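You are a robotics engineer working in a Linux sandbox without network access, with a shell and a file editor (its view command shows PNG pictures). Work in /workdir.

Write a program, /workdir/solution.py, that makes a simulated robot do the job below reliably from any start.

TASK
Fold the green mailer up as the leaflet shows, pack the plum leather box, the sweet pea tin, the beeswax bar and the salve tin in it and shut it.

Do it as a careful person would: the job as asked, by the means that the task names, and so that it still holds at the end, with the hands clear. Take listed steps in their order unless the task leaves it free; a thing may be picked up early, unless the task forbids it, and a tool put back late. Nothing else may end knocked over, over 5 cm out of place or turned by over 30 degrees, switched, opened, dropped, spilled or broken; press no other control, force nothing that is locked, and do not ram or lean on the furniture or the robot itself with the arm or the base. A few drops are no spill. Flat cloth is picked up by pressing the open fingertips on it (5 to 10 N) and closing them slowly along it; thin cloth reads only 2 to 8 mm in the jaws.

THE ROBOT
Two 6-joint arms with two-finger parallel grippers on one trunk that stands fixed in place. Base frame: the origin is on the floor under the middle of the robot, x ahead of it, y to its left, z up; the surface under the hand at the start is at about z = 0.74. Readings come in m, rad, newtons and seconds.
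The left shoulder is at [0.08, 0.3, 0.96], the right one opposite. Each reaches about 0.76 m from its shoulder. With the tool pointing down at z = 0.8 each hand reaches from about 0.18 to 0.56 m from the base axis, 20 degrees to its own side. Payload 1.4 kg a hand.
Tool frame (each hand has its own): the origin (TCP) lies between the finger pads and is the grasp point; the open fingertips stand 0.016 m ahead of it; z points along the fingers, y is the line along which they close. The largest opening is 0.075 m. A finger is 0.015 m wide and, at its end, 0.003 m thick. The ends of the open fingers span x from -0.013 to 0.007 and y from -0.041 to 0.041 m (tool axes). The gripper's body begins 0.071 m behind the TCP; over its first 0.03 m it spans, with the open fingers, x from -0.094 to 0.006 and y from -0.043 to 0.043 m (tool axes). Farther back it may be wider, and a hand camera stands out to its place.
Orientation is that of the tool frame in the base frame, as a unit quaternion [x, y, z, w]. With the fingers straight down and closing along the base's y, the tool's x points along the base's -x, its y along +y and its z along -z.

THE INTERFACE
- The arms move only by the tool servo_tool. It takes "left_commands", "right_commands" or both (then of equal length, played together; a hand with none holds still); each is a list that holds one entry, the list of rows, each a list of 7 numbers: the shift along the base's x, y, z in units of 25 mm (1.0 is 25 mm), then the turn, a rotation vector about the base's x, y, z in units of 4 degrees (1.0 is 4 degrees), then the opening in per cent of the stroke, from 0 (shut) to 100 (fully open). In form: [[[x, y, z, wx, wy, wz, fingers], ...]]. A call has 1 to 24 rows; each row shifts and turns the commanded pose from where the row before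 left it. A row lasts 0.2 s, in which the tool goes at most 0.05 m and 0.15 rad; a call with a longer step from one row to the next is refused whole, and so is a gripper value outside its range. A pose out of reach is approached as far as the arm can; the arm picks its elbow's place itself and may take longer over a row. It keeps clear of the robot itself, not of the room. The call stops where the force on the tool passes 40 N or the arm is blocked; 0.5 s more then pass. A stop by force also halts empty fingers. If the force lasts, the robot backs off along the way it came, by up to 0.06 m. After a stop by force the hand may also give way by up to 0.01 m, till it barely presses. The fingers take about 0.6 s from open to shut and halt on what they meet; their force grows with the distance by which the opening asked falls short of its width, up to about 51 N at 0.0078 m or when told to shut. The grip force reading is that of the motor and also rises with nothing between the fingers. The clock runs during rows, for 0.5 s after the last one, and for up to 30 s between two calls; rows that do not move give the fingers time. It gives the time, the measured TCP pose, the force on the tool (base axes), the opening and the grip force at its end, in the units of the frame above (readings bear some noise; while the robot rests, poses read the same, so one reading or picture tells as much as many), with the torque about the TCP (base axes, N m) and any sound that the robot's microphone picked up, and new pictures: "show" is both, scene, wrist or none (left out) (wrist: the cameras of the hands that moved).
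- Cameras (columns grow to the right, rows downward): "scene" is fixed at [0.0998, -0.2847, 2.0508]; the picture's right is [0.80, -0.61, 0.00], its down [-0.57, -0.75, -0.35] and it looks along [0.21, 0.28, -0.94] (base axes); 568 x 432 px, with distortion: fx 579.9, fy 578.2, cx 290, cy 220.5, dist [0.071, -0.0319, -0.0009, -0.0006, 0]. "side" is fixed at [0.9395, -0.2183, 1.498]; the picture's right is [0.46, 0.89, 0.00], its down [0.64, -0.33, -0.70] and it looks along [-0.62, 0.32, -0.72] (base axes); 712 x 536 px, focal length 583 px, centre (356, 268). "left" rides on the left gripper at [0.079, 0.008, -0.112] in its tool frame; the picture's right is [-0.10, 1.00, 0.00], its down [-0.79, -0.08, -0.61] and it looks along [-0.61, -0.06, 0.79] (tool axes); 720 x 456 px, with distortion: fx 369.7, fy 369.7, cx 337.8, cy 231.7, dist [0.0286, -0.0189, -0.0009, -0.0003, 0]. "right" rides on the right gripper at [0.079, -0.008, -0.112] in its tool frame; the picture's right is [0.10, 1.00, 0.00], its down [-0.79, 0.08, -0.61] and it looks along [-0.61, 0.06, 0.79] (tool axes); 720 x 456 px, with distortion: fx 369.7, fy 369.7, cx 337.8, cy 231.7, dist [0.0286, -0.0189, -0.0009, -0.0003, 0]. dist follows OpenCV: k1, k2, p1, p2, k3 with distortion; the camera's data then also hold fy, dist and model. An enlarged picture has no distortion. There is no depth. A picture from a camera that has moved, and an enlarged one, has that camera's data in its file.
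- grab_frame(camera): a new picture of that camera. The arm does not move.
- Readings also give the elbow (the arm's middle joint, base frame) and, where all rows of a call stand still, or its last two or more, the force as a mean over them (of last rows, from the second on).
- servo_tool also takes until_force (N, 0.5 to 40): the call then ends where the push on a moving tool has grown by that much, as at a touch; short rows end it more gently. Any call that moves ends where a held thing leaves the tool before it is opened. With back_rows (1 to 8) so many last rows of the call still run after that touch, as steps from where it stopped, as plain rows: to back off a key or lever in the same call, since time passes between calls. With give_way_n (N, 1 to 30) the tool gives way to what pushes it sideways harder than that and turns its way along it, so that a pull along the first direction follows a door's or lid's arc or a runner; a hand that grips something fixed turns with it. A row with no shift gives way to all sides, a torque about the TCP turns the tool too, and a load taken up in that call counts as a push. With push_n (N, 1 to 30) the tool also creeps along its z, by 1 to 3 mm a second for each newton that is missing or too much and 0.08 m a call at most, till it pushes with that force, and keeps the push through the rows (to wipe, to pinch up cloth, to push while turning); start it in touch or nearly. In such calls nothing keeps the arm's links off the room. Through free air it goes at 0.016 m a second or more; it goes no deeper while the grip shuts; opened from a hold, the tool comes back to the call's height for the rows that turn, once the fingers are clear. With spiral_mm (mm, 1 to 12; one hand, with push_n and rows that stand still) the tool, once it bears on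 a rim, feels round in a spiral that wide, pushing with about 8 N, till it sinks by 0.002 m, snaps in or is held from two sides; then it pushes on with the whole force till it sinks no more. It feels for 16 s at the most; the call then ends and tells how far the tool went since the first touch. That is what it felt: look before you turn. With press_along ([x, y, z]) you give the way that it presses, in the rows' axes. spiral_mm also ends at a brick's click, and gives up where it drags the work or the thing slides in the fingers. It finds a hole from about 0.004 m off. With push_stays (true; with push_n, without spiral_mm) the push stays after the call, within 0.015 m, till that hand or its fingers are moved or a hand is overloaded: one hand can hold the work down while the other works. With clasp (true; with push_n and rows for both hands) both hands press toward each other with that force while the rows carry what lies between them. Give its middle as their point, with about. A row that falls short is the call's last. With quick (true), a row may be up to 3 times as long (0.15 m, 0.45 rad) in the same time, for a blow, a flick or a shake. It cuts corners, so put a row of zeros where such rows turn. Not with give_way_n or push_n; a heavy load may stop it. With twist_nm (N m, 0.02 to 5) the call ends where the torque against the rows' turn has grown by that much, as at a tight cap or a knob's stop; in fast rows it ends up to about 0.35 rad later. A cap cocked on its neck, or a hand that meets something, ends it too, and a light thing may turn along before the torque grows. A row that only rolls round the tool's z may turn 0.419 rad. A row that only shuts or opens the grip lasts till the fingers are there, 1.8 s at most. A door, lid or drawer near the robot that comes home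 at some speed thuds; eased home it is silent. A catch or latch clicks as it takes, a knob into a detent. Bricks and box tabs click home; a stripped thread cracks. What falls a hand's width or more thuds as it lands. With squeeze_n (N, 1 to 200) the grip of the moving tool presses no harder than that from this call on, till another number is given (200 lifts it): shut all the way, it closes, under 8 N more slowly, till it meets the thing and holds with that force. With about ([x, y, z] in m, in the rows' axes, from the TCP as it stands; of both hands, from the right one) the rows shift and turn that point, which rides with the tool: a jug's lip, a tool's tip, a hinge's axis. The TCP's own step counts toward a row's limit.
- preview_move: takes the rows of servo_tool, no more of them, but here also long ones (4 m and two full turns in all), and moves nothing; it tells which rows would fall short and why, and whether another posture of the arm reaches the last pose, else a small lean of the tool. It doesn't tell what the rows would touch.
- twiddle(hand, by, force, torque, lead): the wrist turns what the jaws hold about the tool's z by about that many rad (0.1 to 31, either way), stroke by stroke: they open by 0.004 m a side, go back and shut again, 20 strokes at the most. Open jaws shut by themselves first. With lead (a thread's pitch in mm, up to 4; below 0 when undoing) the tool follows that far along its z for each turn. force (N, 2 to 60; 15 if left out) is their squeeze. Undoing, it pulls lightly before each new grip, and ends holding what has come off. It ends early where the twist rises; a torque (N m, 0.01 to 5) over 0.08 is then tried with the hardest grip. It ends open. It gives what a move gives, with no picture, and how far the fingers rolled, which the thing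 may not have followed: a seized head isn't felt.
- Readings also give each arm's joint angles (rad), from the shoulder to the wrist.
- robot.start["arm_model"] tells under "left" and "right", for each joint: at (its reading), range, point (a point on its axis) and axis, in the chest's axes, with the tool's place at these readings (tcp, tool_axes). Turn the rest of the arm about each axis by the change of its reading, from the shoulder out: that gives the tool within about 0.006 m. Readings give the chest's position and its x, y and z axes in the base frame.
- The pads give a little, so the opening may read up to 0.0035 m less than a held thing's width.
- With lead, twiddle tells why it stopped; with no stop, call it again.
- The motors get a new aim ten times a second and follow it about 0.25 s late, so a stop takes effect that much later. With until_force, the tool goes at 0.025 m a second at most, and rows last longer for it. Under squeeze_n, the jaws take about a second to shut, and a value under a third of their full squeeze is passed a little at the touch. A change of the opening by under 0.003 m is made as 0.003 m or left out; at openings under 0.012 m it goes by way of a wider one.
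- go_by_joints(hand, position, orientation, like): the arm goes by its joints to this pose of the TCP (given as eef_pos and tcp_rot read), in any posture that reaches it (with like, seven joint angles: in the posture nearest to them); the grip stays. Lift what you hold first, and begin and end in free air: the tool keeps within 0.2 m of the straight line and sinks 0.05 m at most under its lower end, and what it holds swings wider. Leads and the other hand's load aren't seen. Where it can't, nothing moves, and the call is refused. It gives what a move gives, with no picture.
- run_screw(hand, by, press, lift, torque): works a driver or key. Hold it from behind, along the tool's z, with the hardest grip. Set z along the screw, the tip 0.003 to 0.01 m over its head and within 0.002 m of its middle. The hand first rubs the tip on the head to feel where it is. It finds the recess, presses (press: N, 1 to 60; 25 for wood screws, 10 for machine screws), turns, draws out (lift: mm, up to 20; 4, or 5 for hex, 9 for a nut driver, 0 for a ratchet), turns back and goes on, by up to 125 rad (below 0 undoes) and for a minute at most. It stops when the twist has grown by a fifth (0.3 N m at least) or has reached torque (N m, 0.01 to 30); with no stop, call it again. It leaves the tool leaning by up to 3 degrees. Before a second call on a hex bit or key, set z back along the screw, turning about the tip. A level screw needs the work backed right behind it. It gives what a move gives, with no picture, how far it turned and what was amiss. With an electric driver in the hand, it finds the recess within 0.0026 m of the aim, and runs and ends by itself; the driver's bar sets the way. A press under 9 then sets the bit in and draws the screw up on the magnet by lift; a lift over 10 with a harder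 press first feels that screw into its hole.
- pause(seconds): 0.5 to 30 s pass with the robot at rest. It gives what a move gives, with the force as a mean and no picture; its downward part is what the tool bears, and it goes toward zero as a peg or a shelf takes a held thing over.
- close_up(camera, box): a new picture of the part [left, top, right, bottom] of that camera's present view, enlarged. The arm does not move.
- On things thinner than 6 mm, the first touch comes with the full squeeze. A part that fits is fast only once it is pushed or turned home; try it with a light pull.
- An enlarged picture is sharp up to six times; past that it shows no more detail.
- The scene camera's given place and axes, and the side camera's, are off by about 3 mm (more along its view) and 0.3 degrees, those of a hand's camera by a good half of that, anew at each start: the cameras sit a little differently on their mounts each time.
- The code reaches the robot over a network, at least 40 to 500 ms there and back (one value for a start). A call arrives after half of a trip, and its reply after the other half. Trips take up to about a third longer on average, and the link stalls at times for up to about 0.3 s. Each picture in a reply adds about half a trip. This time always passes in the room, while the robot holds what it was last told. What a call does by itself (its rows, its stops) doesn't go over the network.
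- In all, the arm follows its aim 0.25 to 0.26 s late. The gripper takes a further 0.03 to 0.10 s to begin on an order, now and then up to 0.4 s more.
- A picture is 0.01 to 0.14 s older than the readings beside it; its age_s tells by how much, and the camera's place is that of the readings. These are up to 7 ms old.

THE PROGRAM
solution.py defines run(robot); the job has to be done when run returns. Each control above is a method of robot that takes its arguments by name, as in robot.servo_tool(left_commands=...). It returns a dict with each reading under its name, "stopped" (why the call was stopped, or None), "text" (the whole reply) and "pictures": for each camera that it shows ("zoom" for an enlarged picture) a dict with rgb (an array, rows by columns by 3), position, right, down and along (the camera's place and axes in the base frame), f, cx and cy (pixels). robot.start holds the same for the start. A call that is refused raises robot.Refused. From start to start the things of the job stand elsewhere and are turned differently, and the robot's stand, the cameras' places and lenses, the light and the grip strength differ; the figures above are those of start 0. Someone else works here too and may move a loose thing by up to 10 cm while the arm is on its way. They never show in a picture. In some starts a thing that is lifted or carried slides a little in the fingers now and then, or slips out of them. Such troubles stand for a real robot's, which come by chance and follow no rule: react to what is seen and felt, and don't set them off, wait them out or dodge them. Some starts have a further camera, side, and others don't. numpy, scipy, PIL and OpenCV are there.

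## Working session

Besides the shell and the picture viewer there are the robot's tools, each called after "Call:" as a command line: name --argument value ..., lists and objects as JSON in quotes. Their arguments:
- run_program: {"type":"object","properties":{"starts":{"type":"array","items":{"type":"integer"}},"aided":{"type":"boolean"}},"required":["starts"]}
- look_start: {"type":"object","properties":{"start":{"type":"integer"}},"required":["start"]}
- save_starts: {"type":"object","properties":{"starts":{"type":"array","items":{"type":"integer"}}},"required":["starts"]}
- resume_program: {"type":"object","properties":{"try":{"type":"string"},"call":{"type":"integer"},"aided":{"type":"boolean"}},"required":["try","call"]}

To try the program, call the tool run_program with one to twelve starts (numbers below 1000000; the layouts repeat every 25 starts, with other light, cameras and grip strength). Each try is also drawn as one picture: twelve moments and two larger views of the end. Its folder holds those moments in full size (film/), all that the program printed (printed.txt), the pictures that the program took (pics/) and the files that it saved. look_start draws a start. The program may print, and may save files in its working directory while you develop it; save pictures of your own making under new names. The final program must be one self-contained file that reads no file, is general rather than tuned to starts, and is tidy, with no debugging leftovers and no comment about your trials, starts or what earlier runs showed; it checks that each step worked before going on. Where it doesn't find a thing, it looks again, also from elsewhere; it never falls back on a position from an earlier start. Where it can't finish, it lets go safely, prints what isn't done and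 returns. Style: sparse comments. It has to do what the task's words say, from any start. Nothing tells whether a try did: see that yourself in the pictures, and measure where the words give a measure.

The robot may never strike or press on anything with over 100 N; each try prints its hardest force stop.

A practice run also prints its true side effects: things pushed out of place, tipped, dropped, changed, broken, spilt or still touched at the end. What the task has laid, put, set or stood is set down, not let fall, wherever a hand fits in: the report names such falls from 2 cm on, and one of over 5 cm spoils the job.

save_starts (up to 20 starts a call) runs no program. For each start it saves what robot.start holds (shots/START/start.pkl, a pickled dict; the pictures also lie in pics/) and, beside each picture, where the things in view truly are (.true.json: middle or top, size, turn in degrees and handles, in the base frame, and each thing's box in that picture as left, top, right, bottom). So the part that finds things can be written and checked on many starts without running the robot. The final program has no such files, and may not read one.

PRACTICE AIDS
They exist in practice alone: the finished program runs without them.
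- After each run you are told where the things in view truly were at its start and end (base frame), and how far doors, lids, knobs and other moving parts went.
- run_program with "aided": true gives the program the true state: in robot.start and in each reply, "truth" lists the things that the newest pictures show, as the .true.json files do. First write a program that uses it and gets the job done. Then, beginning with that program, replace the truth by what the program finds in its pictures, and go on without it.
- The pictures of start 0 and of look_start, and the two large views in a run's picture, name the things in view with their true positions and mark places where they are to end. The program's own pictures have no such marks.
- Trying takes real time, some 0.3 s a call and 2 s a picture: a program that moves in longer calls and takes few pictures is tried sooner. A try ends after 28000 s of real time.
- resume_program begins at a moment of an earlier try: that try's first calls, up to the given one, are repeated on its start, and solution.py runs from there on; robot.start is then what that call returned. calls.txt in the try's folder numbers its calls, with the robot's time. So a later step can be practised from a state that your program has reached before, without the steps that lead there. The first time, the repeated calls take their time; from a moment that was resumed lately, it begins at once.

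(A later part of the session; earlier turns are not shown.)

```bash
cd /workdir; cat src/g_work.py
```

```text
def facing(z, x):
    z = unit(z)
    x = unit(x - z * (z @ x))
    return np.c_[x, np.cross(z, x), z]


def by_tip(R, point, tip=TIP):
    return pose(R, point - R @ tip)


def palm_down(T):
    """The poses lowered till the palm rests on a side wall."""
    return shifted(T, np.multiply.outer(TABLE_Z + 0.075 - T[..., 2, :] @ (*PALM, 1), EZ))


def crease(fold, angle, rest):
    """About the torque that holds a crease at this angle."""
    return PANELS[fold].length * (0.75 + angle / 400) * min((angle - rest) / (12 + 0.8 * max(rest, 0)), 1)


def rest_after(angle):
    return 0.58 * (angle - 12)


DIRECTIONS = np.array([unit(d) for d in product((-1, -0.4, 0, 0.4, 1), repeat=3) if max(map(abs, d)) == 1])
HOLD, CLAMP, BRIDGE, SQUEEZE, SPAN = 20, 14, 22, 28, 0.07
ROUTES = ((0.02, 12), (0.008, 150), (0.002, 150))
# Rolling a side: angles of its two top creases, the fingertip's place on the inner wall, tilt, push, drag, the outer finger's place.
ROLL = ((23, 9, 36, 11, 2, 0.5, 200), (30, 9, 26, 11, 3, 1, 200), (55, 9, 24, 11, 3.6, 0.5, 200), (80, 10, 24, 12, 4.3, 0.5, 200),
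        (95, 18, 24, 12, 4.6, 1, 132), (93, 42, 29, 9, 4.3, 2, 126), (92, 62, 38, 4, 3.5, 2, 118), (90, 77, 46, 0, 3, 2, 115),
        (90, 84, 49, 0, 1, 1, 114))
SIDES = {hand: [f'{hand} {name}' for name in ('outer', 'top', 'inner')] for hand in HANDS}
HOLDING = np.array([rot(EZ, rad(turn)) @ DOWN @ rot(EY, rad(lean)) for turn in range(0, 360, 30) for lean in (-12, 0, 12, 24)])
PARKED = {hand: Aim(pose(facing(-EZ, np.array([-0.5, s, 0])), (0.31, 0.3 * s, 0.93)), 0.04) for hand, s in SIDE.items()}


class Plan:
    """A stroke of one hand from a free entry on, with the pose in which the other hand holds the mailer down."""

    def __init__(self, cost, hand, entry, path, hold=None):
        self.cost, self.hand, self.entry, self.path, self.hold = cost, hand, entry, path, hold


class Key:
    """A moment of a stroke across a crease. The fingertip's place and its push are given outward and up."""

    def __init__(self, state, tip, tilt, gap, push):
        self.state, self.tip, self.tilt, self.gap, self.push = state, np.array(tip), tilt, gap, push


def dearer(plan, by):
    if plan:
        plan.cost += by
    return plan


def cheapest(plans, good=10):
    """The first plan that is good enough, else the best, else None."""
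    found = []
    for plan in filter(None, plans):
        found.append(plan)
        if plan.cost < good:
            break
    return min(found, key=lambda plan: plan.cost, default=None)


def best_plan(plans, what, good=10):
    plan = cheapest(plans, good)
    if not plan:
        raise NoPlan(f'no hand can get at the {what}')
    return plan


class Hands(Sight):
    """Travel through free space, and holding the mailer.

    The holding hand either presses it down, or has a grip: on an 'ear', the 'front', both 'ears', a 'side' or the 'back'."""

    holding, grip, way_out = None, None, None

    def fences(self):
        """Boxes round the leaflet and the neighbouring workplace; an item that lies there shows that they end sooner."""
        for T, _ in self.things.values():
            x, y, _ = T[:3, 3] - self.home
            if x > 0.3 and abs(y) > 0.12:
                self.bounds[int(y > 0)] = min(self.bounds[int(y > 0)], abs(y) - 0.06)
            self.bounds[2] = max(self.bounds[2], 0.075 - y)
            self.bounds[3] = max(self.bounds[3], (0.055 - y) * (x > 0.16))
        right, left, far, near = self.bounds
        leaflet = pose(rot(EY, rad(27)), self.home + 0.335 * EX) @ pose(p=(0.1, (left - right) / 2, 0.1))
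        neighbours = [(pose(p=self.home + (x + 0.4, -0.2 - y, 0)), np.array([0.4, 0.2, height]))
                      for x, y, height in ((-0.3, far, 0.15), (0.19, near, 0.045), (0.28, near, 0.11))]
        return [(leaflet, np.array([0.1, (left + right) / 2, 0.26])), *neighbours]

    def space(self, changes=None, without=()):
        panels = {name: T for name, T in self.belief.poses(changes).items() if name not in without}
        return Space(self.belief, panels, self.fences() + [box for name, box in self.things.items() if name not in without], self.cargo)

    def grips(self, hand):
        return self.holding == hand and self.grip is not None

    def hold(self, hand, way_out, grip=None):
        self.let_go()
        self.holding, self.way_out, self.grip = hand, way_out, grip

    def room(self, hand, changes=None, without=(), alone=False):
        """The space of a working hand, beside the other one where that grips a wall or is to be parked."""
        other, space = OTHER[hand], self.space(changes, without)
        aim = self.arms[other].aim if self.grips(other) else PARKED[other] if alone else None
        return space.beside(other, aim.T, aim.gap, aim.push) if aim else space

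    def way(self, hand, start, goal, space):
        """Aims along a clear way. The jaws change their opening on the way, or else travel with the smaller one."""
        wide, small = (choice((start, goal), key=lambda aim: aim.gap) for choice in (max, min))
        choices = [{start.gap, goal.gap}]
        if wide.gap > small.gap and all(space.cost(hand, wide.T[None], gap)[0] < 30 for gap in steps(small.gap, wide.gap, 0.01)[:-1]):
            choices.append({small.gap})
        for ask, gaps in product(ROUTES, choices):
            poses = route(hand, start.T, goal.T, gaps, space, *ask)
            if poses:
                near = sum(space.cost(hand, np.array(poses), max(gaps), extra) > 30 for extra in (0.022, 0.04, 0.06))
                pace = 0.45 + 0.3 * np.max([np.pad(near, 2)[k:k + len(poses)] for k in (1, 2, 3)], 0)
                first, last = (gap if gap in gaps else small.gap for gap in (start.gap, goal.gap))
                way = [Aim(T, last if k > len(poses) // 3 else first, rows=pace[k]) for k, T in enumerate(poses)]
                return [Aim(start.T, first, rows=3)] * int(first != start.gap) + way + [Aim(goal.T, goal.gap, rows=0.01 if last == goal.gap else 3)]

    def ways(self, goals):
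        """Clear ways for the hands, taken in the order given, or None."""
        now, ways, alone = {hand: arm.aim for hand, arm in self.arms.items()}, {}, self.space()
        for hand, goal in goals.items():
            other = now[OTHER[hand]]
            space = alone.beside(OTHER[hand], other.T, other.gap, other.push)
            if space.cost(hand, goal.T[None], goal.gap)[0] > alone.cost(hand, goal.T[None], goal.gap)[0] + TIGHT:
                return None
            ways[hand], now[hand] = self.way(hand, now[hand], goal, space), goal
            if not ways[hand]:
                return None
        return ways

    def together(self, ways):
        balls = []
        for hand, way in ways.items():
            at = spread(self.arms[hand].aim, way, 0.045, 0.135)[1]
            balls.append(body(hand, self.belief.joints(hand, np.array([at(t).T for t in np.arange(1, 20) / 20])), STROKE, COARSE))
        return apart(*balls).min() > ARM_MARGIN

    def arrange(self, goals, last=False):
        """Bring the hands to these aims through free space."""
        goals = {hand: goal for hand, goal in goals.items()
                 if max(*distance(self.arms[hand].aim.T, goal.T), abs(self.arms[hand].aim.gap - goal.gap)) > 1e-4}
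        if not goals:
            return
        if self.holding in goals:
            self.let_go()
        ways = self.ways(goals) or len(goals) > 1 and self.ways(dict(reversed(goals.items())))
        if not ways:
            if last:
                raise Failure('there is no clear way for the hands')
            self.arrange({hand: Aim(PARKED[hand].T, 0) if hand in self.cargo else PARKED[hand]
                          for hand in HANDS if hand in goals or not self.grips(hand)}, True)
            return self.arrange(goals, True)
        for batch in [ways] if len(ways) > 1 and self.together(ways) else [dict([way]) for way in ways.items()]:
            self.move(batch, 0.045, 0.135, carrying=bool(self.cargo))
            astray = [hand for hand in batch if np.any(np.greater(distance(self.arms[hand].T, self.arms[hand].aim.T), (0.025, rad(9))))]
            for hand in astray:
                self.realign(hand)
            if astray:
                raise Stopped('a hand has not got to its place')

    def alone(self, hand, goal):
        """Bring a hand to this aim, and the other out of its way unless it has a grip."""
        other = OTHER[hand]
        self.arrange({hand: goal} if self.grips(other) else {other: PARKED[other], hand: goal})

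    def way_off(self, hand, T, gap, space):
        """The nearest free pose to which a hand gets straight from where it touches."""
        lengths = np.arange(0.007, 0.08, 0.007)
        poses = pose(p=DIRECTIONS[:, None] * lengths[:, None]) @ T
        pierced = space.pierced(hand, np.concatenate([[[T]] * len(poses), poses], 1), gap)
        best = np.argsort(space.cost(hand, poses[:, 1], gap, 0.009) + 1e4 * pierced[:, 3])[:36]
        poses = poses[best]
        cost = space.cost(hand, poses.reshape(-1, 4, 4), gap, 0.009).reshape(poses.shape[:2]) + 1e4 * pierced[best]
        tips = space.room((poses[..., :3, :] @ (*TIP, 1)).reshape(-1, 3), 0.018).reshape(cost.shape)
        cost += 0.2 * (1000 * np.maximum(0.018 - tips, 0)) ** 2
        total = np.cumsum(cost, 1) / 4 + 6 * cost + 400 * lengths + 3 * (poses[:, -1:, :3, 3] - T[:3, 3]) @ T[:3, 2] / lengths[-1]
        return poses[:, 2:].reshape(-1, 4, 4)[total[:, 2:].argmin()]

    def holder(self, hand, names, spaces, points, pushes):
        """The best pose in which an open hand holds the mailer down against these pushes, its lack of room and its drawbacks."""
        M, poses = self.belief.M, self.belief.poses()
        grid = np.array([(x, y, CARD) for x in np.arange(-0.05, 0.26, 0.025) for y in np.arange(-0.224, 0.23, 0.032)])
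        T = M @ by_tip(HOLDING[None], grid[:, None]).reshape(-1, 4, 4)
        if self.holding == hand:
            T = np.r_[T, [self.arms[hand].aim.T]]
        for jaw in (1, -1):
            tips = T[:, :3] @ (0, jaw * SPAN / 2, TIP[2], 1)
            T = T[np.min([PANELS[name].beyond(apply(inv(poses[name]), tips)[:, :2]) for name in names], 0) < -0.009]
        twist = np.abs(np.cross(T[:, None, :3, 3] - points, pushes)[..., 2]).max(1)
        wish = (twist / 0.12) ** 2 + (deg(np.arccos(-T[:, 2, 2])) / 8) ** 2 + 4 * np.any(T != self.arms[hand].aim.T, (1, 2))
        strokes = np.stack([pose(p=0.03 * EZ) @ T] + [T] * len(spaces), 1)
        best, worst = choose(hand, strokes, [Station(spaces[0], SPAN)] + [Station(space, SPAN, -HOLD * EZ) for space in spaces], wish)
        return T[best], worst, wish[best]

    def held(self, cost, hand, entry, path, states, supports=('floor',)):
        """The plan for a stroke through these states with a hold by the other hand, or None."""
        if self.grips(OTHER[hand]):
            return Plan(cost, hand, entry, path)
        spaces = [self.space(state).beside(hand, aim.T, aim.gap, aim.push) for state, aim in zip(states, path)]
        points, pushes = np.array([apply(aim.T, TIP) for aim in path]), np.array([aim.push for aim in path])
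        hold, tight, drawback = self.holder(OTHER[hand], supports, spaces, points, pushes)
        log('   plan', hand, round(cost), round(tight), round(drawback, 1), (apply(inv(self.belief.M), hold[:3, 3]) * 1000).round())
        return Plan(cost + tight + drawback, hand, entry, path, hold) if tight < TIGHT else None

    def begin(self, plan):
        """Go to the plan's entry, hold the mailer down, look from close by and move the plan to where the mailer is seen."""
        other, before = OTHER[plan.hand], self.belief.M
        if plan.hold is None:
            self.alone(plan.hand, plan.entry)
        elif self.holding == other and np.all(plan.hold == self.arms[other].aim.T):
            self.arrange({plan.hand: plan.entry})
        else:
            self.arrange({plan.hand: plan.entry, other: Aim(shifted(plan.hold, 0.03 * EZ), SPAN)})
        if plan.hold is not None and self.holding != other:
            self.arrange({other: Aim(shifted(plan.hold, 0.03 * EZ), SPAN)})
            self.move({other: [Aim(shifted(plan.hold, 0.009 * EZ))]}, 0.012)
            self.touch({other: [Aim(plan.hold), Aim(plan.hold, SPAN, -2 * EZ, 3), Aim(plan.hold, SPAN, -HOLD * EZ)]})
            self.hold(other, 0.03 * EZ)
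        self.glance(plan.hand)
        shift, turn = distance(self.belief.M, before)
        if shift > 0.012 or turn > rad(5):
            raise Failure('the mailer has moved')
        change = self.belief.M @ inv(before)
        return [Aim(change @ aim.T, aim.gap, change[:3, :3] @ aim.push) for aim in plan.path]

    def touch(self, paths):
        """A slow move into contact; a force stop at the first touch is no harm."""
        try:
            self.move(paths, 0.003)
        except Stopped:
            self.move(paths, 0.002)

    def let_go(self):
        hand = self.holding
        if hand:
            T, self.holding, self.grip = self.arms[hand].aim.T, None, None
            if self.arms[hand].aim.gap < 0.005:
                self.move({hand: [Aim(T, push=-EZ / 2)]})
                self.arms[hand].contact = TIP
                self.move({hand: [Aim(T, min(self.arms[hand].gap + 0.024, STROKE))]}, squeeze_n=200)
                self.move({hand: [Aim(shifted(T, self.way_out))]}, 0.018)
            else:
                self.move({hand: [Aim(T, push=-2 * EZ), Aim(shifted(T, 0.005 * EZ), rows=1.5), Aim(shifted(T, self.way_out))]}, 0.02)
            self.arms[hand].contact = TIP

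    def slide(self, goal):
        """Drag the mailer to this pose by the wall that is gripped, if the hand can."""
        hand, M = self.holding, self.belief.M
        places = [between(M, goal, share) for share in steps(0, 1, 0.25)]
        path = np.array([place @ inv(M) @ self.arms[hand].aim.T for place in places])
        costs = [self.room(hand, {'floor': place}, PANELS, True).cost(hand, T[None], 0.01, push=-CLAMP * EZ)[0] for place, T in zip(places, path)]
        log('   slide', hand, np.round(costs))
        if max(costs) < costs[0] + TIGHT:
            self.arrange({OTHER[hand]: PARKED[OTHER[hand]]})
            self.move({hand: [Aim(T, 0, -1.5 * EZ) for T in path]}, 0.012, 0.06)
            self.move({hand: [Aim(path[-1], 0, -CLAMP * EZ, 3)]})
            self.way_out = goal[:3, :3] @ M[:3, :3].T @ self.way_out
            self.belief.put(goal, 0.006)
            self.look()

    def creased(self, fold, angle):
        self.belief.set(fold, max(self.belief[fold][0], rad(rest_after(angle))), rad(4 + angle / 25))


class Work(Hands):
    """The strokes that fold the card."""

    def edge_keys(self, fold, name, spot, way, finger, angles, force, depth, tilt, gap, bend=()):
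        """Keys that push a panel's edge up; force, depth, tilt and gap are tables over the angle."""
        keys, start, sunk = [], angles[0], None
        for angle in angles:
            state = {fold: angle, **{other: max(self.belief.angles[other], min(0.8 * (angle - start), most)) for other, most in zip(bend, (24, 11))}}
< truncated lines 284-389 >
...elf.belief.angles['back']
        angles, ears, gap = steps(now, 92, 10), [ear, f'{hand} front ear'], 0.067
        frames = [self.belief.poses({'back': a})[ear] for a in angles]
        options, strokes = list(product((36, 40, 45, 50), (-0.01, 0, 0.012), (-10, 0, 10))), []
        for lean, along, turn in options:
            R = self.belief.M[:3, :3] @ rot(EZ, rad(turn)) @ rot(EX, -s * rad(lean)) @ facing(-EZ, -s * EY)
            bar = SLANT + along * unit((-88, 0, -73)) + EY * np.sign(R[:, 1] @ self.belief.M[:3, 0]) * (gap / 2 + 0.0025)
            path = [by_tip(R, apply(frame, mm(129.5, s * 134, 1.4)), bar) for frame in frames]
            strokes.append([shifted(path[0], 0.03 * EZ), *path])
        pushes = [-crease('back', a, now - 3) / 0.029 * frame[:3, 0] for a, frame in zip(angles, frames)]
        stations = [Station(self.room(hand), gap)] + [Station(self.room(hand, {'back': a}, ears), gap, push) for a, push in zip(angles, pushes)]
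        stations[-1].push = -BRIDGE * EZ
        best, worst = choose(hand, np.array(strokes), stations, [((lean - 41) / 4) ** 2 + (along / 0.008) ** 2 + (turn / 4) ** 2 for lean, along, turn in options])
        log('   bridge', hand, round(worst), options[best])
        if worst < TIGHT:
            entry, *path = strokes[best]
            return Plan(worst, hand, Aim(entry, gap), [Aim(T, gap, push) for T, push in zip(path, pushes)])

    def bridge(self, plan):
        hand, path = plan.hand, self.begin(plan)
        self.arms[hand].contact = SLANT
        self.move({hand: [Aim(shifted(path[0].T, 0.008 * EZ))]}, 0.012)
        self.settle([hand], 0.004)
        self.belief.loosen('back', rad(15))
        self.move({hand: path + [Aim(path[-1].T, push=-BRIDGE * EZ, rows=3)]}, 0.006)
        self.report()
        self.hold(hand, 0.03 * EZ, 'ears')
        self.belief.set('front', rad(87), rad(2))
        self.belief.set('back', rad(88), rad(2))

    def draw_walls(self, front, back):
        """Turn the front and the back inward by these angles, with the jaws that bridge their ears."""
        aim = self.arms[self.holding].aim
        T = shifted(aim.T, 0.00055 * (front - back) * self.belief.M[:3, 0])
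        self.move({self.holding: [Aim(T, np.clip(aim.gap - 0.0011 * (front + back), 0.054, STROKE), aim.push, 3)]})
        for wall, angle in (('front', front), ('back', back)):
            self.belief.set(wall, self.belief[wall][0] + rad(0.8 * angle), rad(2))

    def plan_flap(self, hand, force, tilt):
        outer, top, inner = SIDES[hand]
        way = SIDE[hand] * EY
        keys = self.edge_keys(outer, inner, 0.2483 * way, way, 1, (0, 4, 9, 16, 24, 33, 44, 56), ((10, 35, 60), (force, 2.8, 1.5)),
                              ((24, 56), (0, 12)), ([0], [tilt]), ([0], [60]), (top, inner))
        leans = [(-SIDE[hand] * a, -SIDE[hand] * b, (a / 3) ** 2 + ((b - a) / 12) ** 2) for a in range(-4, 13, 4) for b in range(-8, 33, 8)]
        return self.plan_across(hand, way, 1, keys, [(x, 0) for x in mm(-16, -8, 0, 8, 16)], leans, SIDES[hand])

    def plan_side(self, hand):
        outer, top, inner = SIDES[hand]
        way = SIDE[hand] * EY
        keys = self.edge_keys(outer, inner, 0.2483 * way, way, -1, steps(self.belief.angles[outer], 80, 12), ((35, 60), (2.2, 1.4)),
                              ([0], [24]), ([0], [11]), ((35, 70), (52, 70)), (top, inner))
        for first, second, radius, tilt, force, drag, outside in ROLL:
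            state = {outer: 90, top: first, inner: second}
            frame = panel_poses(np.eye(4), state)[inner]
            tip = apply(frame, (0.1831 + radius / 1000) * way)
            u, push = tip @ way + 0.003 * (first < 70), force * frame[:3, 2] + drag * frame[:3, :3] @ way
            keys.append(Key(state, (u, tip[2]), tilt, min(outside / 1000 - u, 0.07), (min(push @ way, 0), push[2])))
        places = [(-SIDE[hand] * x, ((x - 0.02) / 0.008) ** 2) for x in mm(12, 20, 27, 34)]
        leans = [(-SIDE[hand] * a, -SIDE[hand] * b, ((b - a) / 12) ** 2 + ((b - 42) / 3) ** 2) for a in range(0, 33, 8) for b in (39, 42, 45)]
        touched = [outer, top, inner, f'{hand} front ear', f'{hand} back ear']
        return self.plan_across(hand, way, -1, keys, places, leans, touched, signs=[SIDE[hand]], after=self.cramp)

    def cramp(self, hand, T):
        """How much the robot's stand is in the way of a press with the palm from these poses."""
        q = self.belief.joints(hand, palm_down(T))
        room = stand_room(*body(hand, q + give(hand, q, -26 * EZ, PALM), 0.01, COARSE))
        return np.minimum((500 * np.maximum(STAND_MARGIN - room, 0)) ** 2, 60)

    def roll_side(self, plan):
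        """Pry a side up, roll its inner wall over and squeeze it home; this hand then grips the side."""
        hand, arc = plan.hand, self.meet(plan)
        out = SIDE[hand] * self.belief.M[:3, 1]
        if not arc:
            return self.leave(hand, out)
        for fold in SIDES[hand]:
            self.belief.loosen(fold, rad(25))
        self.move({hand: arc[:-4]}, 0.012)
        self.report()
        self.move({hand: arc[-4:]}, 0.007)
        self.report()
        self.seat(hand)

    def pinch(self, hand, squeeze):
        """Shut the jaws on a side wall; returns the pose into which the wall has drawn them."""
        arm, across = self.arms[hand], self.belief.M[:3, 1]
        self.move({hand: [Aim(arm.aim.T, 0)]}, rest=2, squeeze_n=squeeze)
        return shifted(arm.aim.T, across * ((arm.T - arm.aim.T)[:3, 3] @ across))

    def seat(self, hand):
        """Pinch a rolled side shut and press its tabs home with the palm; this hand then grips the side."""
        arm, clicks = self.arms[hand], self.clicks
        for name, angle in zip(SIDES[hand], (90, 90, 80)):
            self.belief.set(name, rad(angle), rad(4))
        T = arm.aim.T
        try:
            for force in (14, 26, 30, 30):
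                T = self.pinch(hand, 50) if force > 14 else T
                if arm.gap < 0.005:
                    break
                self.report()
                low, arm.contact = palm_down(T), PALM
                self.bear(hand, [Aim(T, 0, rows=2), Aim(low, 0, -10 * EZ, 4)], force, squeeze_n=6)
                self.report()
                if self.clicks >= clicks + 2:
                    break
                self.move({hand: [Aim(low, 0, -2 * EZ), Aim(T, 0, rows=2)]})
        finally:
            if self.clicks == clicks:
                arm.contact = TIP
                self.move({hand: [Aim(T, 0.04, rows=3), Aim(shifted(T, 0.03 * EZ)), Aim(shifted(T, 0.1 * EZ), SPAN)]}, 0.015, squeeze_n=200)
                for name in SIDES[hand]:
                    self.belief.set(name, rad(rest_after(90)), rad(10))
            else:
                self.belief.lock(SIDES[hand])
        if self.clicks > clicks:
            self.bear(hand, [Aim(low, 0, -8 * EZ, 2)], CLAMP, squeeze_n=30)
            self.hold(hand, 0.075 * EZ, 'side')

    def bear(self, hand, path, force, **options):
        """Follow a path and press down at its end, with as much of this force as the robot allows."""
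        for force in range(force, 9, -4):
            with suppress(TooNear, Stopped):
                return self.move({hand: path + [Aim(path[-1].T, push=-force * EZ, rows=max(0.25 * force - 2, 1))]}, 0.004, rest=2, **options)

    def plan_astride(self, hand):
        """The open jaws lowered over a folded side wall."""
        options = list(product((42, 34, 50, 26, 58), (-12, -24, 0, -36)))
        poses = self.belief.M @ np.array([by_tip(rot(EY, -rad(lean)) @ DOWN, mm(x, SIDE[hand] * 104.5, 42)) for lean, x in options])
        strokes = np.stack([pose(p=0.05 * EZ) @ poses, poses, poses], 1)
        stations = [Station(self.room(hand), 0.036), Station(self.room(hand, None, SIDES[hand]), 0.036),
                    Station(self.space(None, SIDES[hand] + [f'{hand} wing']), 0.01, -CLAMP * EZ)]
        best, worst = choose(hand, strokes, stations, [abs(lean - 41) / 5 + abs(x + 14) / 10 for lean, x in options])
        log('   astride', hand, round(worst), options[best])
        if worst < TIGHT:
            return Plan(worst, hand, Aim(strokes[best, 0], 0.036), [Aim(poses[best], 0.036)])

    def grip_side(self, hand):
        """Hold the box by a side wall."""
        if not (self.holding == hand and self.grip == 'side'):
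            self.let_go()
            aim, = self.begin(best_plan([self.plan_astride(hand)], 'side wall'))
            self.move({hand: [Aim(shifted(aim.T, 0.04 * EZ), rows=2), aim]}, 0.012)
            T = self.pinch(hand, 35)
            self.hold(hand, 0.05 * EZ, 'side')
            if self.arms[hand].gap < 0.004:
                self.let_go()
                raise Failure('the grip missed the side wall')
            self.move({hand: [Aim(T, 0, -CLAMP * EZ, 3)]})

    def plan_hoist(self, hand, wall, states):
        """A grip on both edges of a raised ear that takes its wall through these states."""
        s, frames = SIDE[hand], np.array([self.belief.poses(state)[wall] for state in states])
        options = list(product((1, -1), range(-8, 49, 8)))
        grips = [by_tip(rot(EX, -s * rad(lean)) @ facing(-EZ, x * EY), mm(-100 * PANELS[wall].axis[1], s * (133 - lean / 6), 3.3 + 0.1 * abs(lean)))
                 for x, lean in options]
        strokes = np.array([[frames[0] @ shifted(T, 0.04 * EZ), *(frames @ T), frames[-1] @ T @ pose(p=-0.025 * EZ)] for T in grips])
        stations = [Station(self.room(hand, alone=True), STROKE)]
        stations += [Station(self.room(hand, state, [f'{hand} {wall} ear'], True), 0.064) for state in states + states[-1:]]
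        best, worst = choose(hand, strokes, stations, [(lean / 12) ** 2 for _, lean in options])
        log('   hoist', hand, wall, round(max(state[wall] for state in states)), round(worst), options[best])
        if worst < TIGHT:
            entry, *path, _ = strokes[best]
            plan = Plan(worst, hand, Aim(entry, STROKE), [Aim(T, STROKE, -1.3 * EZ) for T in path])
            plan.states = states
            return plan

    def hoist(self, plan):
        hand, (grip, *arc) = plan.hand, self.begin(plan)
        up = unit((plan.entry.T - plan.path[0].T)[:3, 3])
        self.move({hand: [Aim(shifted(grip.T, 0.022 * up))]}, 0.012)
        self.settle([hand], 0.003)
        self.move({hand: [Aim(shifted(grip.T, 0.007 * up))]}, 0.008)
        self.touch({hand: [Aim(grip.T, push=-EZ)]})
        self.move({hand: [Aim(grip.T, 0, -EZ)]}, rest=2, squeeze_n=SQUEEZE)
        self.hold(hand, -0.04 * grip.T[:3, 2], 'ear')
        if self.arms[hand].gap < 0.05:
            raise Failure('the grip missed the ear')
        self.move({hand: [Aim(B.T, 0, B.push, 0.01 + 3 * np.allclose(A.T, B.T)) for A, B in zip((grip, *arc), arc)]}, 0.01, 0.08)
        self.way_out = -0.04 * arc[-1].T[:3, 2]
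        self.report()

    def behind(self, hand, names, spot, frame):
        """Puts the shut fingers, however they are turned, against the panels' outer face with their tips at the spot."""
        centres, radii, jaws = FINE[hand]
        near = np.flatnonzero((jaws != 0) & (centres[:, 2] > -0.03))
        centres, radii = centres[near] - TIP, radii[near]

        def place(R):
            X = centres @ R.transpose(0, 2, 1) @ frame[:3, :3]
            flat = (X[..., :2] + spot[:2]).reshape(-1, 2)
            over = np.min([PANELS[name].beyond(flat) for name in names], 0).reshape(X.shape[:2]) < 0.003
            sink = np.where(over, X[..., 2] + radii, 0).max(1)
            points = apply(frame, spot) - sink[:, None] * frame[:3, 2]
            return by_tip(R, points), (sink / 0.003) ** 2 + 8 * (1 + R[:, 2, 2]) ** 2 + 4 * (1 - R[:, :, 2] @ frame[:3, 2])

        return place

    def under_wing(self, hand, T, gap, space):
        """A free pose from which the fingertips pass well under the wing's edge."""
        s, frame = SIDE[hand], self.belief.poses()[f'{hand} wing']
        options = list(product((195, 210, 225), (170, 178), (-12, -15), (0, 6, 12, 18)))
        poses = np.array([by_tip(rot(frame[:3, 0], s * rad(dip)) @ T[:3, :3], apply(frame, mm(x, s * y, z))) for x, y, z, dip in options])
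        return poses[np.argmin(space.cost(hand, poses, gap, 0.004) + [dip / 3 + x / 10 + y / 4 + z for x, y, z, dip in options])]

    def plan_push(self, hand, names, spots, states, supports=('floor',), press=0, way_in=None):
        frames = [self.belief.poses(state)[names[0]] for state in states]
        spots, stations, other = np.broadcast_to(spots, (len(states), 3)), [], OTHER[hand]
        for k, (state, frame, spot) in enumerate(zip(states, frames, spots)):
            fold, angle = next(iter(state.items()))
            lever = np.linalg.norm(np.cross(spot - PANELS[fold].point, PANELS[fold].axis))
            push = crease(fold, angle, states[0][fold]) / lever * frame[:3, 2] - press * (k == len(states) - 1) * EZ
            stations.append(Station(self.room(hand, state), 0, push, self.behind(hand, names, spot, frame)))
        path, worst = steer(hand, stations)
        for again in (True, False):
            if worst > TIGHT:
                log('   steer', hand, worst)
                return None
            aims = [Aim(T, 0, station.push) for T, station in zip(path, stations)]
            plan = self.held(worst, hand, None, aims, states, supports)
            if plan:
                space = self.room(hand) if plan.hold is None else self.space().beside(other, plan.hold, SPAN, -HOLD * EZ)
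                plan.entry, plan.states = Aim((way_in or self.way_off)(hand, path[0], 0, space), 0), states
                return plan
            if again:
                points, pushes = np.array([T[:3, 3] for T in path]), np.array([station.push for station in stations])
                guess = [station.space.beside(hand, by_tip(facing(f[:3, 2] * 0.3 - EZ - 0.7 * SIDE[hand] * EY, -EX), p), 0)
                         for station, f, p in zip(stations, frames, points)]
                hold = self.holder(other, supports, guess, points, pushes)[0]
                for station in stations:
                    station.space = station.space.beside(other, hold, SPAN, -HOLD * EZ)
                path, worst = steer(hand, stations)

    def push(self, plan):
        """Fold through the plan's states with shut fingertips."""
        hand, path = plan.hand, self.begin(plan)
        fold, angle = next(iter(plan.states[-1].items()))
        self.move({hand: path[:1]}, 0.008)
        self.belief.loosen(fold, rad(30))
        self.move({hand: path[1:]}, 0.014)
        self.report()
        self.creased(fold, angle)
        rests, other = self.belief.angles, self.arms[OTHER[hand]].aim
        back = [aim.T for aim, state in zip(path, plan.states) if state[fold] > rests[fold] - 25]
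        off = self.way_off(hand, back[0], 0, self.space().beside(OTHER[hand], other.T, other.gap, other.push))
        self.move({hand: [Aim(T) for T in back[::-1] + [off]]}, 0.025)
```

```bash
cd /workdir; cat src/c_space.py; cat src/x_base.py
```

```text
def finger_balls():
    """Rows of x, y (outward from the pad), z and radius in mm."""
    balls = []
    for z, r, n in ((14.5, 1.5, 3), (8, 2, 3), (0, 2.4, 4), (-10, 3, 5), (-22, 5, 5), (-36, 8, 5), (-52, 11, 5), (-64, 12, 5)):
        slant = max(-94, -6 - (16 - z) * 88 / 73)
        for t in np.linspace(0, 1, n):
            thick = max(min(r, 3), r * (1 - 0.4 * t))
            balls.append((6 - r + t * (slant + 1.5 * thick - 6 + r), thick, z, thick))
    return balls


def tool_balls(hand, finger, rail, links):
    """Centres of the hand's balls, the radii of these and of the links' balls, and the jaw that carries each."""
    eye = np.array([90, 8 * SIDE[hand], -122])
    balls = [(x, jaw * y, z, r, jaw) for x, y, z, r in finger for jaw in (1, -1)]
    balls += [(*ball, 0) for ball in rail]
    balls += [(-44, 0, -115, 32, 0), (-44, 0, -140, 33, 0), (-44, 0, -170, 42, 0), (*eye, 20, 0)]
    balls += [(*(eye * (t, t, 1)), 10, 0) for t in (0, 0.22, 0.44, 0.66)]
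    balls = np.array(balls, float)
    return balls[:, :3] / 1000, np.r_[balls[:, 3], links] / 1000, balls[:, 4]


FINE = {hand: tool_balls(hand, finger_balls(),
                         [(x, y, -86, 15) for x in (-79, -56, -32, -9) for y in (-28, 0, 28)]
                         + [(x, y, -78, 7) for x in (-87, -1) for y in (-36, 36)],
                         (41, 42, 41, 35, 35, 35, 52, 52, 46, 38, 38, 38)) for hand in HANDS}
COARSE = {hand: tool_balls(hand, [(-3, 2, 4, 13), (-17, 5, -22, 24), (-14, 10, -55, 25), (-48, 9, -50, 24), (-81, 11, -64, 19)],
                           [(x, y, -85, 28) for x in (-74, -14) for y in (-23, 23)],
                           (40, 45, 50, 42, 35, 35, 54, 85, 46, 38, 38, 38)) for hand in HANDS}


def body(hand, q, gap, model):
    """Centres and radii of balls that cover the hand and the arm, for several sets of joint angles."""
    centres, radii, jaws = model[hand]
    centres = centres + np.outer(jaws * gap / 2, EY)
    T, points, axes = joint_frames(hand, np.reshape(q, (-1, 6)))
    _, shoulder, elbow, top, wrist, _ = points.transpose(1, 0, 2)
    knee = elbow + (top - elbow) * 0.29 + np.cross(top - elbow, axes[:, 1]) * 0.175
    links = [wrist + 0.063 * SIDE[hand] * axes[:, 4], (wrist + top) / 2] + [top + t * (knee - top) for t in (0, 0.24, 0.48, 0.72, 1)]
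    links += [(knee + elbow) / 2] + [elbow + t * (shoulder - elbow) for t in (0, 0.25, 0.5, 0.75)]
    tool = centres @ T[:, :3, :3].transpose(0, 2, 1) + T[:, None, :3, 3]
    return np.concatenate([tool, np.stack(links, 1)], 1), radii


def box_distance(X, T, half):
    beyond = np.abs(apply(inv(T), X)) - half
    return np.linalg.norm(np.maximum(beyond, 0), axis=-1) + np.minimum(beyond.max(-1), 0)


STAND = [(pose(p=(0.025, 0, 0.82)), mm(135, 440, 30)), (pose(p=(0.025, 0, 0.85)), mm(138, 160, 18)),
         (pose(p=(-0.1, 0, 1.2)), mm(40, 40, 400))]
MARGINS = np.r_[np.clip(0.14 * np.linalg.norm(FINE['left'][0] - TIP, axis=1) - 0.003, -0.002, 0.014), np.full(12, 0.016)]
ARM_MARGIN, STAND_MARGIN = 0.026, 0.016
TIGHT = 100


def stand_room(X, radii):
    return np.min([(box_distance(X[:, :-3], *box) - radii[:-3]).min(1) for box in STAND], 0)


def apart(left, right):
    (X, a), (Y, b) = left, right
    return (np.linalg.norm(X[:, :, None] - Y[:, None], axis=-1) - a[:, None] - b).min((1, 2))


def overlap(X, radii, others):
    flat, (centres, sizes) = X.reshape(-1, 3).astype(np.float32), (np.float32(part) for part in others)
    room = np.sqrt(np.abs((flat ** 2).sum(1) + (centres ** 2).sum(1)[:, None] - 2 * centres @ flat.T)) - sizes[:, None]
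    return (radii - room.min(0).reshape(X.shape[:2])).max(1)


class Space:
    """What a hand keeps clear of: the table, panels, boxes, the robot's stand and the other arm.

    The arms keep apart both where they are and where their motors' aims lead, as the robot's own check asks."""

    def __init__(self, belief, panels, boxes, cargo, arm=None, lead=None):
        self.belief, self.panels, self.boxes, self.cargo, self.arm, self.lead = belief, panels, boxes, cargo, arm, lead

    def beside(self, hand, T, gap, push=(0, 0, 0)):
        q = self.belief.links(hand, T)
        lead = q - self.belief[hand + ' joints'] + give(hand, q, push)
        arm, lead = ((X[0], radii) for X, radii in (body(hand, angles, gap, COARSE) for angles in (q, lead)))
        return Space(self.belief, self.panels, self.boxes, self.cargo, arm, lead)

    def room(self, X, reach):
        room = X[:, 2] - TABLE_Z
        for T, half in self.boxes:
            near = np.flatnonzero(X[:, 2] < T[2, 3] + np.abs(T[2, :3]) @ half + reach)
            room[near] = np.minimum(room[near], box_distance(X[near], T, half))
        for name, T in self.panels.items():
            off = np.abs(X @ T[:3, 2] - T[:3, 3] @ T[:3, 2] - CARD / 2) - CARD / 2
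            near = np.flatnonzero(off < reach)
            flat = (X[near] - T[:3, 3]) @ T[:3, :2]
            beyond = PANELS[name].beyond(flat)
            room[near] = np.minimum(room[near], np.hypot(np.maximum(beyond, 0), np.maximum(off[near], 0)))
        return room

    def pierced(self, hand, T, gap):
        """For sequences of tool poses: at which of them a finger has passed through a panel."""
        centres, _, jaws = FINE[hand]
        X = (centres + np.outer(jaws * gap / 2, EY)) @ np.swapaxes(T[..., :3, :3], -1, -2) + T[..., None, :3, 3]
        hits = np.zeros(X.shape[:-1], bool)[..., 1:, :]
        for name, frame in self.panels.items():
            local = apply(inv(frame), X) - CARD / 2 * EZ
            before, after = local[..., :-1, :, :], local[..., 1:, :, :]
            over = before[..., 2] * after[..., 2] < 0
            before, after = before[over], after[over]
            flat = (before + (after - before) * before[:, 2:] / (before - after)[:, 2:])[:, :2]
            hits[over] |= PANELS[name].beyond(flat) < 0.002
        return np.cumsum(hits.any(-1), -1) > 0

    def cost(self, hand, T, gap, extra=0.0, push=(0, 0, 0)):
        """Roughly the square, in mm, of how much room is missing at each tool pose; over TIGHT is too little."""
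        q = self.belief.links(hand, T)
        lead = q - self.belief[hand + ' joints']
        cost = (np.maximum(0.115 - joint_room(lead), 0) * 110) ** 2
        live = np.flatnonzero(cost < 400)
        cost[cost >= 400] = 1e4
        if not len(live):
            return cost
        lead = lead[live] + give(hand, q[live], push)
        cost[live] += (np.maximum(0.04 - joint_room(lead), 0) * 100) ** 2
        lack = np.zeros(len(live))
        for angles, other in ((q[live], self.arm), (lead, self.lead)):
            X, radii = body(hand, angles, gap, COARSE)
            lack = np.maximum(lack, STAND_MARGIN - stand_room(X, radii))
            if other:
                lack = np.maximum(lack, overlap(X, radii, other) + ARM_MARGIN + extra)
        cost[live] += (800 * lack) ** 2
        live = live[cost[live] < 400]
        X, radii = body(hand, q[live], gap, FINE)
        reach = np.tile(radii + MARGINS + extra, len(live))
        lack = 1000 * np.maximum(reach - self.room(apply(self.belief.trunk, X.reshape(-1, 3)), reach), 0).reshape(X.shape[:2])
        cost[live] += 0.7 * lack.max(1, initial=0) ** 2 + 0.15 * (lack ** 2).sum(1)
        if hand in self.cargo and len(live):
            X = self.cargo[hand] @ T[live, :3, :3].transpose(0, 2, 1) + T[live, None, :3, 3]
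            room = self.room(X.reshape(-1, 3), 0.014 + extra).reshape(X.shape[:2]).min(1)
            cost[live] += (1000 * np.maximum(0.014 + extra - room, 0)) ** 2
        return cost


def orientations():
    k = np.arange(190) + 0.5
    tilt, bearing = np.arccos(1 - 1.1 * k / len(k)), k * np.pi * (3 - 5 ** 0.5)
    leans = Rot.from_rotvec(np.c_[np.cos(bearing), np.sin(bearing), 0 * k] * tilt[:, None]).as_matrix()
    return np.array([lean @ rot(EZ, roll) @ DOWN for lean in leans for roll in rad(np.arange(0, 360, 15))])


ORIENTATIONS = orientations()
JITTER = Rot.from_rotvec(np.r_[[[0, 0, 0]], np.random.default_rng(0).normal(0, rad(4), (120, 3))]).as_matrix()


class Station:
    """A moment of a stroke: place(R) gives the tool poses for orientations R, and what each costs."""

    def __init__(self, space, gap=0.0, push=(0, 0, 0), place=None):
        self.place, self.space, self.gap, self.push = place, space, gap, push


def steer(hand, stations):
    """Tool poses through the stations that keep the most room and turn little, and the worst cost among them."""
    options, links = [ORIENTATIONS] * len(stations), stations[0].space.belief.links
    for _ in range(3):
        layers, total = [], None
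        for station, R in zip(stations, options):
            T, wish = station.place(R)
            T, wish = T[wish < 200], wish[wish < 200]
            cost = station.space.cost(hand, T, station.gap, push=station.push)
            keep = np.flatnonzero(cost < 400)
            if not len(keep):
                return None, np.inf
            T, cost, own = T[keep], cost[keep], (cost + wish)[keep]
            came = None
            if layers:
                now, last = (np.float32(deg(links(hand, poses))) for poses in (T, layers[-1][0]))
                turn = (now ** 2).sum(1)[:, None] + (last ** 2).sum(1) - 2 * now @ last.T
                through = total.astype(np.float32) + 0.02 * turn + 2 * np.maximum(turn - 26 ** 2, 0)
                came = through.argmin(1)
                own = own + through[np.arange(len(came)), came]
            layers.append((T, cost, came))
            total = own
        k, path, worst = total.argmin(), [], 0
        for T, cost, came in layers[::-1]:
            path.insert(0, T[k])
            worst = max(worst, cost[k])
            k = None if came is None else came[k]
        options = [JITTER @ T[:3, :3] for T in path]
    if np.abs(np.diff(links(hand, np.array(path)), axis=0)).max() > rad(32):
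        worst = max(worst, 2 * TIGHT)
    return path, worst


def choose(hand, strokes, stations, wish):
    """The best of several whole strokes (stroke, station, 4, 4), and its worst cost."""
    worst, total = np.zeros(len(strokes)), np.array(wish, float)
    for k, station in enumerate(stations):
        live = np.flatnonzero(worst < 400)
        cost = station.space.cost(hand, strokes[live, k], station.gap, push=station.push)
        worst[live] = np.maximum(worst[live], cost)
        total[live] += cost / len(stations)
    best = np.argmin(total + worst)
    return best, worst[best]


def joint_line(hand, A, B, belief, step=0.02):
    a, b = np.clip(belief.joints(hand, np.array([A, B])), Q_MIN, Q_MAX)
    shift, turn = distance(A, B)
    n = int(np.ceil(max(shift, 0.22 * turn, 0.2 * np.abs(a - b).max(), step) / step))
    return belief.tool(hand, a + np.arange(1, n + 1)[:, None] / n * (b - a))


def route(hand, A, B, gaps, space, extra, tries):
    """A way between two tool poses that is clear for both openings of the jaws, as a list of poses, or None."""
    random = np.random.default_rng(1)
    cramped = {gap: 10 + 1.3 * space.cost(hand, np.array([A, B]), gap, extra) for gap in gaps}

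    def clear(T):
        fade = np.clip(1.3 - np.linalg.norm(T[:, None, :3, 3] - [A[:3, 3], B[:3, 3]], axis=2) / 0.03, 0, 1)
        return all(np.all(space.cost(hand, T, gap, extra) < np.maximum((fade * ends).max(1), 20)) for gap, ends in cramped.items())

    def leg(C, D):
        line = np.concatenate([[C], joint_line(hand, C, D, space.belief, 0.008)])
        return clear(line[::5]) and not any(space.pierced(hand, line, gap).any() for gap in gaps) and clear(line)

    def exits(T):
        ways = (EZ, -T[:3, 2], unit(EZ / 2 - T[:3, 2]), unit(EZ + SIDE[hand] * EY), SIDE[hand] * EY, unit(EZ - EX))
        places = [shifted(T, length * way) for length in (0.04, 0.08, 0.13) for way in ways]
        return [T] + [C for C in places if clear(C[None]) and leg(T, C)]

    if leg(A, B):
        return list(joint_line(hand, A, B, space.belief))
    starts, ends = exits(A), exits(B)
    ways = [(C, D) for C in starts for D in ends]
    ways.sort(key=lambda way: sum(distance(*pair)[0] for pair in zip((A, *way), (*way, B))))
    ways = ways[1:40]
    for k in range(tries):
        C, D = starts[random.integers(len(starts))], ends[random.integers(len(ends))]
        via = between(C, D, random.uniform(0.2, 0.8))
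        spread = 0.03 + 0.0008 * k
        via = pose(rot(random.normal(0, 4 * spread, 3), 1) @ via[:3, :3],
                   via[:3, 3] + spread * (random.normal(0, 1, 3) + EZ + SIDE[hand] * EY / 2))
        if clear(via[None]):
            ways.append((C, via, D))
    for way in ways:
        if all(leg(C, D) for C, D in zip(way, way[1:])):
            return [T for C, D in zip((A, *way), (*way, B)) if C is not D for T in joint_line(hand, C, D, space.belief)]
    return None


import pickle, os, time, traceback
np.set_printoptions(suppress=True, precision=3, linewidth=200)
LOG = open('log.txt', 'w')
def log(*a):
    print(*a, file=LOG, flush=True)
SHORT = lambda k: k.replace('left ', 'L').replace('right ', 'R').replace(' wall', '').replace('wall ', '').replace('lid wing', 'wing').replace('front ear', 'fe').replace('back ear', 'be').replace('lid tuck', 'tuck').replace(' flap', '')
LONG = {SHORT(n): n for n in FOLDS}
ITEM_NAMES = ('plum leather box', 'sweet pea tin', 'beeswax bar', 'salve tin')
def tool(down, across):
    z = unit(down); x = unit(np.asarray(across, float) - z * (z @ across))
    return np.c_[x, np.cross(z, x), z]
class _P(pickle.Pickler):
    def persistent_id(s, o):
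        if isinstance(o, type) and globals().get(o.__name__) is o: return o.__name__
class _U(pickle.Unpickler):
    def persistent_load(s, n): return globals()[n]
class X(Job):
    cheat = False; fresh = (); limit = 1200
    def __init__(s, robot):
        s.n = 0; s.fing = {}; s.ang = {}; s.data = []; s.t = 0; s.trueM = None; s.true = {}; s.seen = set()
        super().__init__(robot)
        s.note(robot.start); log('wall clock', time.strftime('%X'))
    def note(s, r):
        for t in r.get('truth') or []:
            s.true[t['name']] = t
            if 'now' in t and t['name'].startswith('green'): s.ang[SHORT(t['name'][13:])] = t['now']; s.seen.add(SHORT(t['name'][13:]))
            if t['name'] == 'green mailer': s.trueM = pose(rot(EZ, rad(t['yaw'] + 90)), t['centre'][:2] + [.74]); s.tilt = t['tilt']; s.truez = t['centre'][2]
    def true_things(s):
        for n in ITEM_NAMES:
            if n in s.true: t = s.true[n]; s.things[n] = pose(rot(EZ, rad(t['yaw'])), t['centre']), np.array(t['size']) / 2
    def show_truth(s, tag, belief=True):
        if s.trueM is None:
            log('  ', tag, s.n, f'{s.t:.0f}s', s.belief['place'], ' '.join(f'{SHORT(k)}:{v:.0f}' for k, v in s.belief.angles.items() if abs(v) > .6)); return
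        b = s.belief.angles
        log('  ', tag, s.n, f'{s.t:.0f}s', 'dM', (apply(inv(s.M), s.trueM[:3, 3])[:2] * 1000).round(1).tolist(), round(deg(rotvec(s.trueM[:3, :3] @ s.M[:3, :3].T))[2], 1), f'tilt{s.tilt}' if s.tilt else '',
            ' '.join(f"{k}:{v:.0f}{'' if k in s.seen else '?'}" + (f'({b[LONG[k]]:.0f})' if k in LONG and abs(b[LONG[k]] - v) > 1.5 else '') for k, v in sorted(s.ang.items()) if abs(v) > .6 or k in LONG and abs(b[LONG[k]]) > 1.5))
        s.fresh, s.seen = s.seen, set()
    def adopt(s):
        s.belief.set('place', (*s.trueM[:2, 3], heading(s.trueM)), [1e-3, 1e-3, .01])
        for k, v in s.ang.items():
            if k in LONG and (k in s.fresh or not s.cheat): s.belief.set(LONG[k], rad(v), .01)
    def look(s, cameras=None, folds=()):
        views, count = super().look(cameras, folds)
        s.show_truth('LOOK ' + str(count.astype(int).tolist()))
        return views, count
    def item_error(s, name, T):
        t = s.true.get(name)
        if not t: return (T[:2, 3] * 1000).round().tolist()
        return ((T[:3, 3] - t['centre']) * 1000).round().astype(int).tolist() + [round((deg(heading(T)) - t['yaw'] + 90) % 180 - 90)]
    def announce(s, what):
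        s.k = getattr(s, 'k', 0) + 1
        log('STEP', s.k, what, s.tries[what], 'place', s.belief['place'] * (1, 1, 57.3), s.holding, s.grip)
        s.tries[what] -= 1; s.checkpoint(f'{s.k:02d}'); s.tries[what] += 1
        if s.t > s.limit: raise SystemExit
    def trouble(s, failure):
        log('TROUBLE', repr(failure), traceback.format_exc()[-500:] if not isinstance(failure, Failure) else '')
    def recover(s, failure):
        try: super().recover(failure)
        except Exception as e: log('TROUBLE in recover', traceback.format_exc()[-500:]); raise
    def report(s):
        if s.trueM is None: return
        s.zoom('side' if 'side' in s.fixed else 'scene', s.outline()); s.show_truth('MID')
        for h, a in s.arms.items():
            if np.abs(a.aim.push).max() > .5 and a.aim.push[2] > -10:
                d = solve_joints(h, a.sent) - a.q
                fr = FRICTION + FRICTION_RISE * np.abs(loads(h, a.q, a.push)); tau = STIFFNESS * (d - a.way * fr); J = np.array([give(h, a.q, e) * STIFFNESS for e in np.eye(3)]); w = 1 / (STIFFNESS * fr)
                F = np.linalg.lstsq(J.T * w[:, None], tau * w, rcond=None)[0]
                log('      force', h, (F @ s.M[:3, :3]).round(1), 'ff', (a.aim.push @ s.M[:3, :3]).round(1))
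    M = property(lambda s: s.belief.M)
    def checkpoint(s, name):
        d = dict(s.__dict__); d.pop('robot'); d['data'] = []
        _P(open(f'ck_{name}.pkl', 'wb')).dump(d); log('CHECKPOINT', name, s.n, f't={s.t}', time.strftime('%X'), f'cpu {time.process_time():.0f}')
    @classmethod
    def restore(c, robot, f):
        s = c.__new__(c); s.__dict__.update(_U(open('/workdir/runs/' + f, 'rb')).load()); s.robot = robot; s.n0 = s.n
        for k, v in dict(cargo={}, clicks=0, home=s.M, bounds=mm(280, 280, 440)).items(): s.__dict__.setdefault(k, v)
        s.belief.__dict__.setdefault('locked', set())
        return s
    def rewind(s, run, n):
        s.n = n; s.note(s.robot.start)
        for h, a in s.arms.items():
            a.read(s.robot.start)
            D = [d for d in pickle.load(open(f'/workdir/runs/{run}/data.pkl', 'rb')) if d['h'] == h and d['n'] <= n]
            if D:
                d = D[-1]; a.restart(d['rows'][-1][6] * STROKE / 100); a.way, a.push = d['way'], d['push']; a.path = a.links
                a.aim = Aim(a.T, a.aim.gap, a.push); a.sent = joint_frames(h, d['cmd'])[0]
    def call(s, control, **k):
        before = {h: a.q.copy() for h, a in s.arms.items()}
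        s.n += 1
        r = super().call(control, **k); s.t = r.get('time', s.t); s.note(r)
        if control == 'servo_tool':
            extra = [l[:150] for l in r['text'].split('\n') if not l.startswith(('time', 'left_', 'right_', 'chest', 'left joints', 'right joints', 'truth', 'stopped')) and l]
            log(s.n, f'{s.t:.0f}s', *[f"{h[0]} {s.tip(h).round().astype(int).tolist()} e{((a.T[:3,3]-a.aim.T[:3,3])@s.M[:3,:3]*1000).round(0).astype(int).tolist()} F{a.force.round().astype(int).tolist()} g{a.gap*1000:.0f}" for h, a in s.arms.items() if h + '_commands' in k], (r['stopped'] or '')[:90], extra or '')
            for h, a in s.arms.items():
                if h + '_commands' in k:
                    s.data.append(dict(n=s.n, h=h, q=a.q, before=before[h], cmd=solve_joints(h, a.sent), wanted=a.wanted, way=a.way, push=a.aim.push, rows=k[h + '_commands'][0], F=a.force))
            pickle.dump(s.data, open('data.pkl', 'wb'))
        return r
    def tip(s, h):
        return (apply(inv(s.M) @ s.arms[h].T, (0, s.fing.get(h, 0) * s.arms[h].gap / 2, .016)) * 1000).round(1)
    def at(s, p, R, f=0, gap=.075, push=(0, 0, 0)):
        a = Aim(s.M @ pose(R, np.array(p) / 1000 - R @ np.array([0, f * gap / 2, .016])), gap, s.M[:3, :3] @ push); a.f = f
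        return a
    def go(s, left=None, right=None, settle=False, **k):
        P = {h: v if isinstance(v, list) else [v] for h, v in (('left', left), ('right', right)) if v is not None}
        for h, v in P.items():
            for a in v:
                s.fing[h] = getattr(a, 'f', 0)
                if joint_room(solve_joints(h, a.T)) < .02: log('   TIGHT', h, solve_joints(h, a.T))
        r = s.move(P, **k)
        if settle: s.settle(P)
        return r
def guard(f):
    def run(robot):
        try: f(robot)
        except (Exception, SystemExit):
            log(traceback.format_exc()[-900:])
        log('END', time.strftime('%X'), f'cpu {time.process_time():.0f}')
    return run
```

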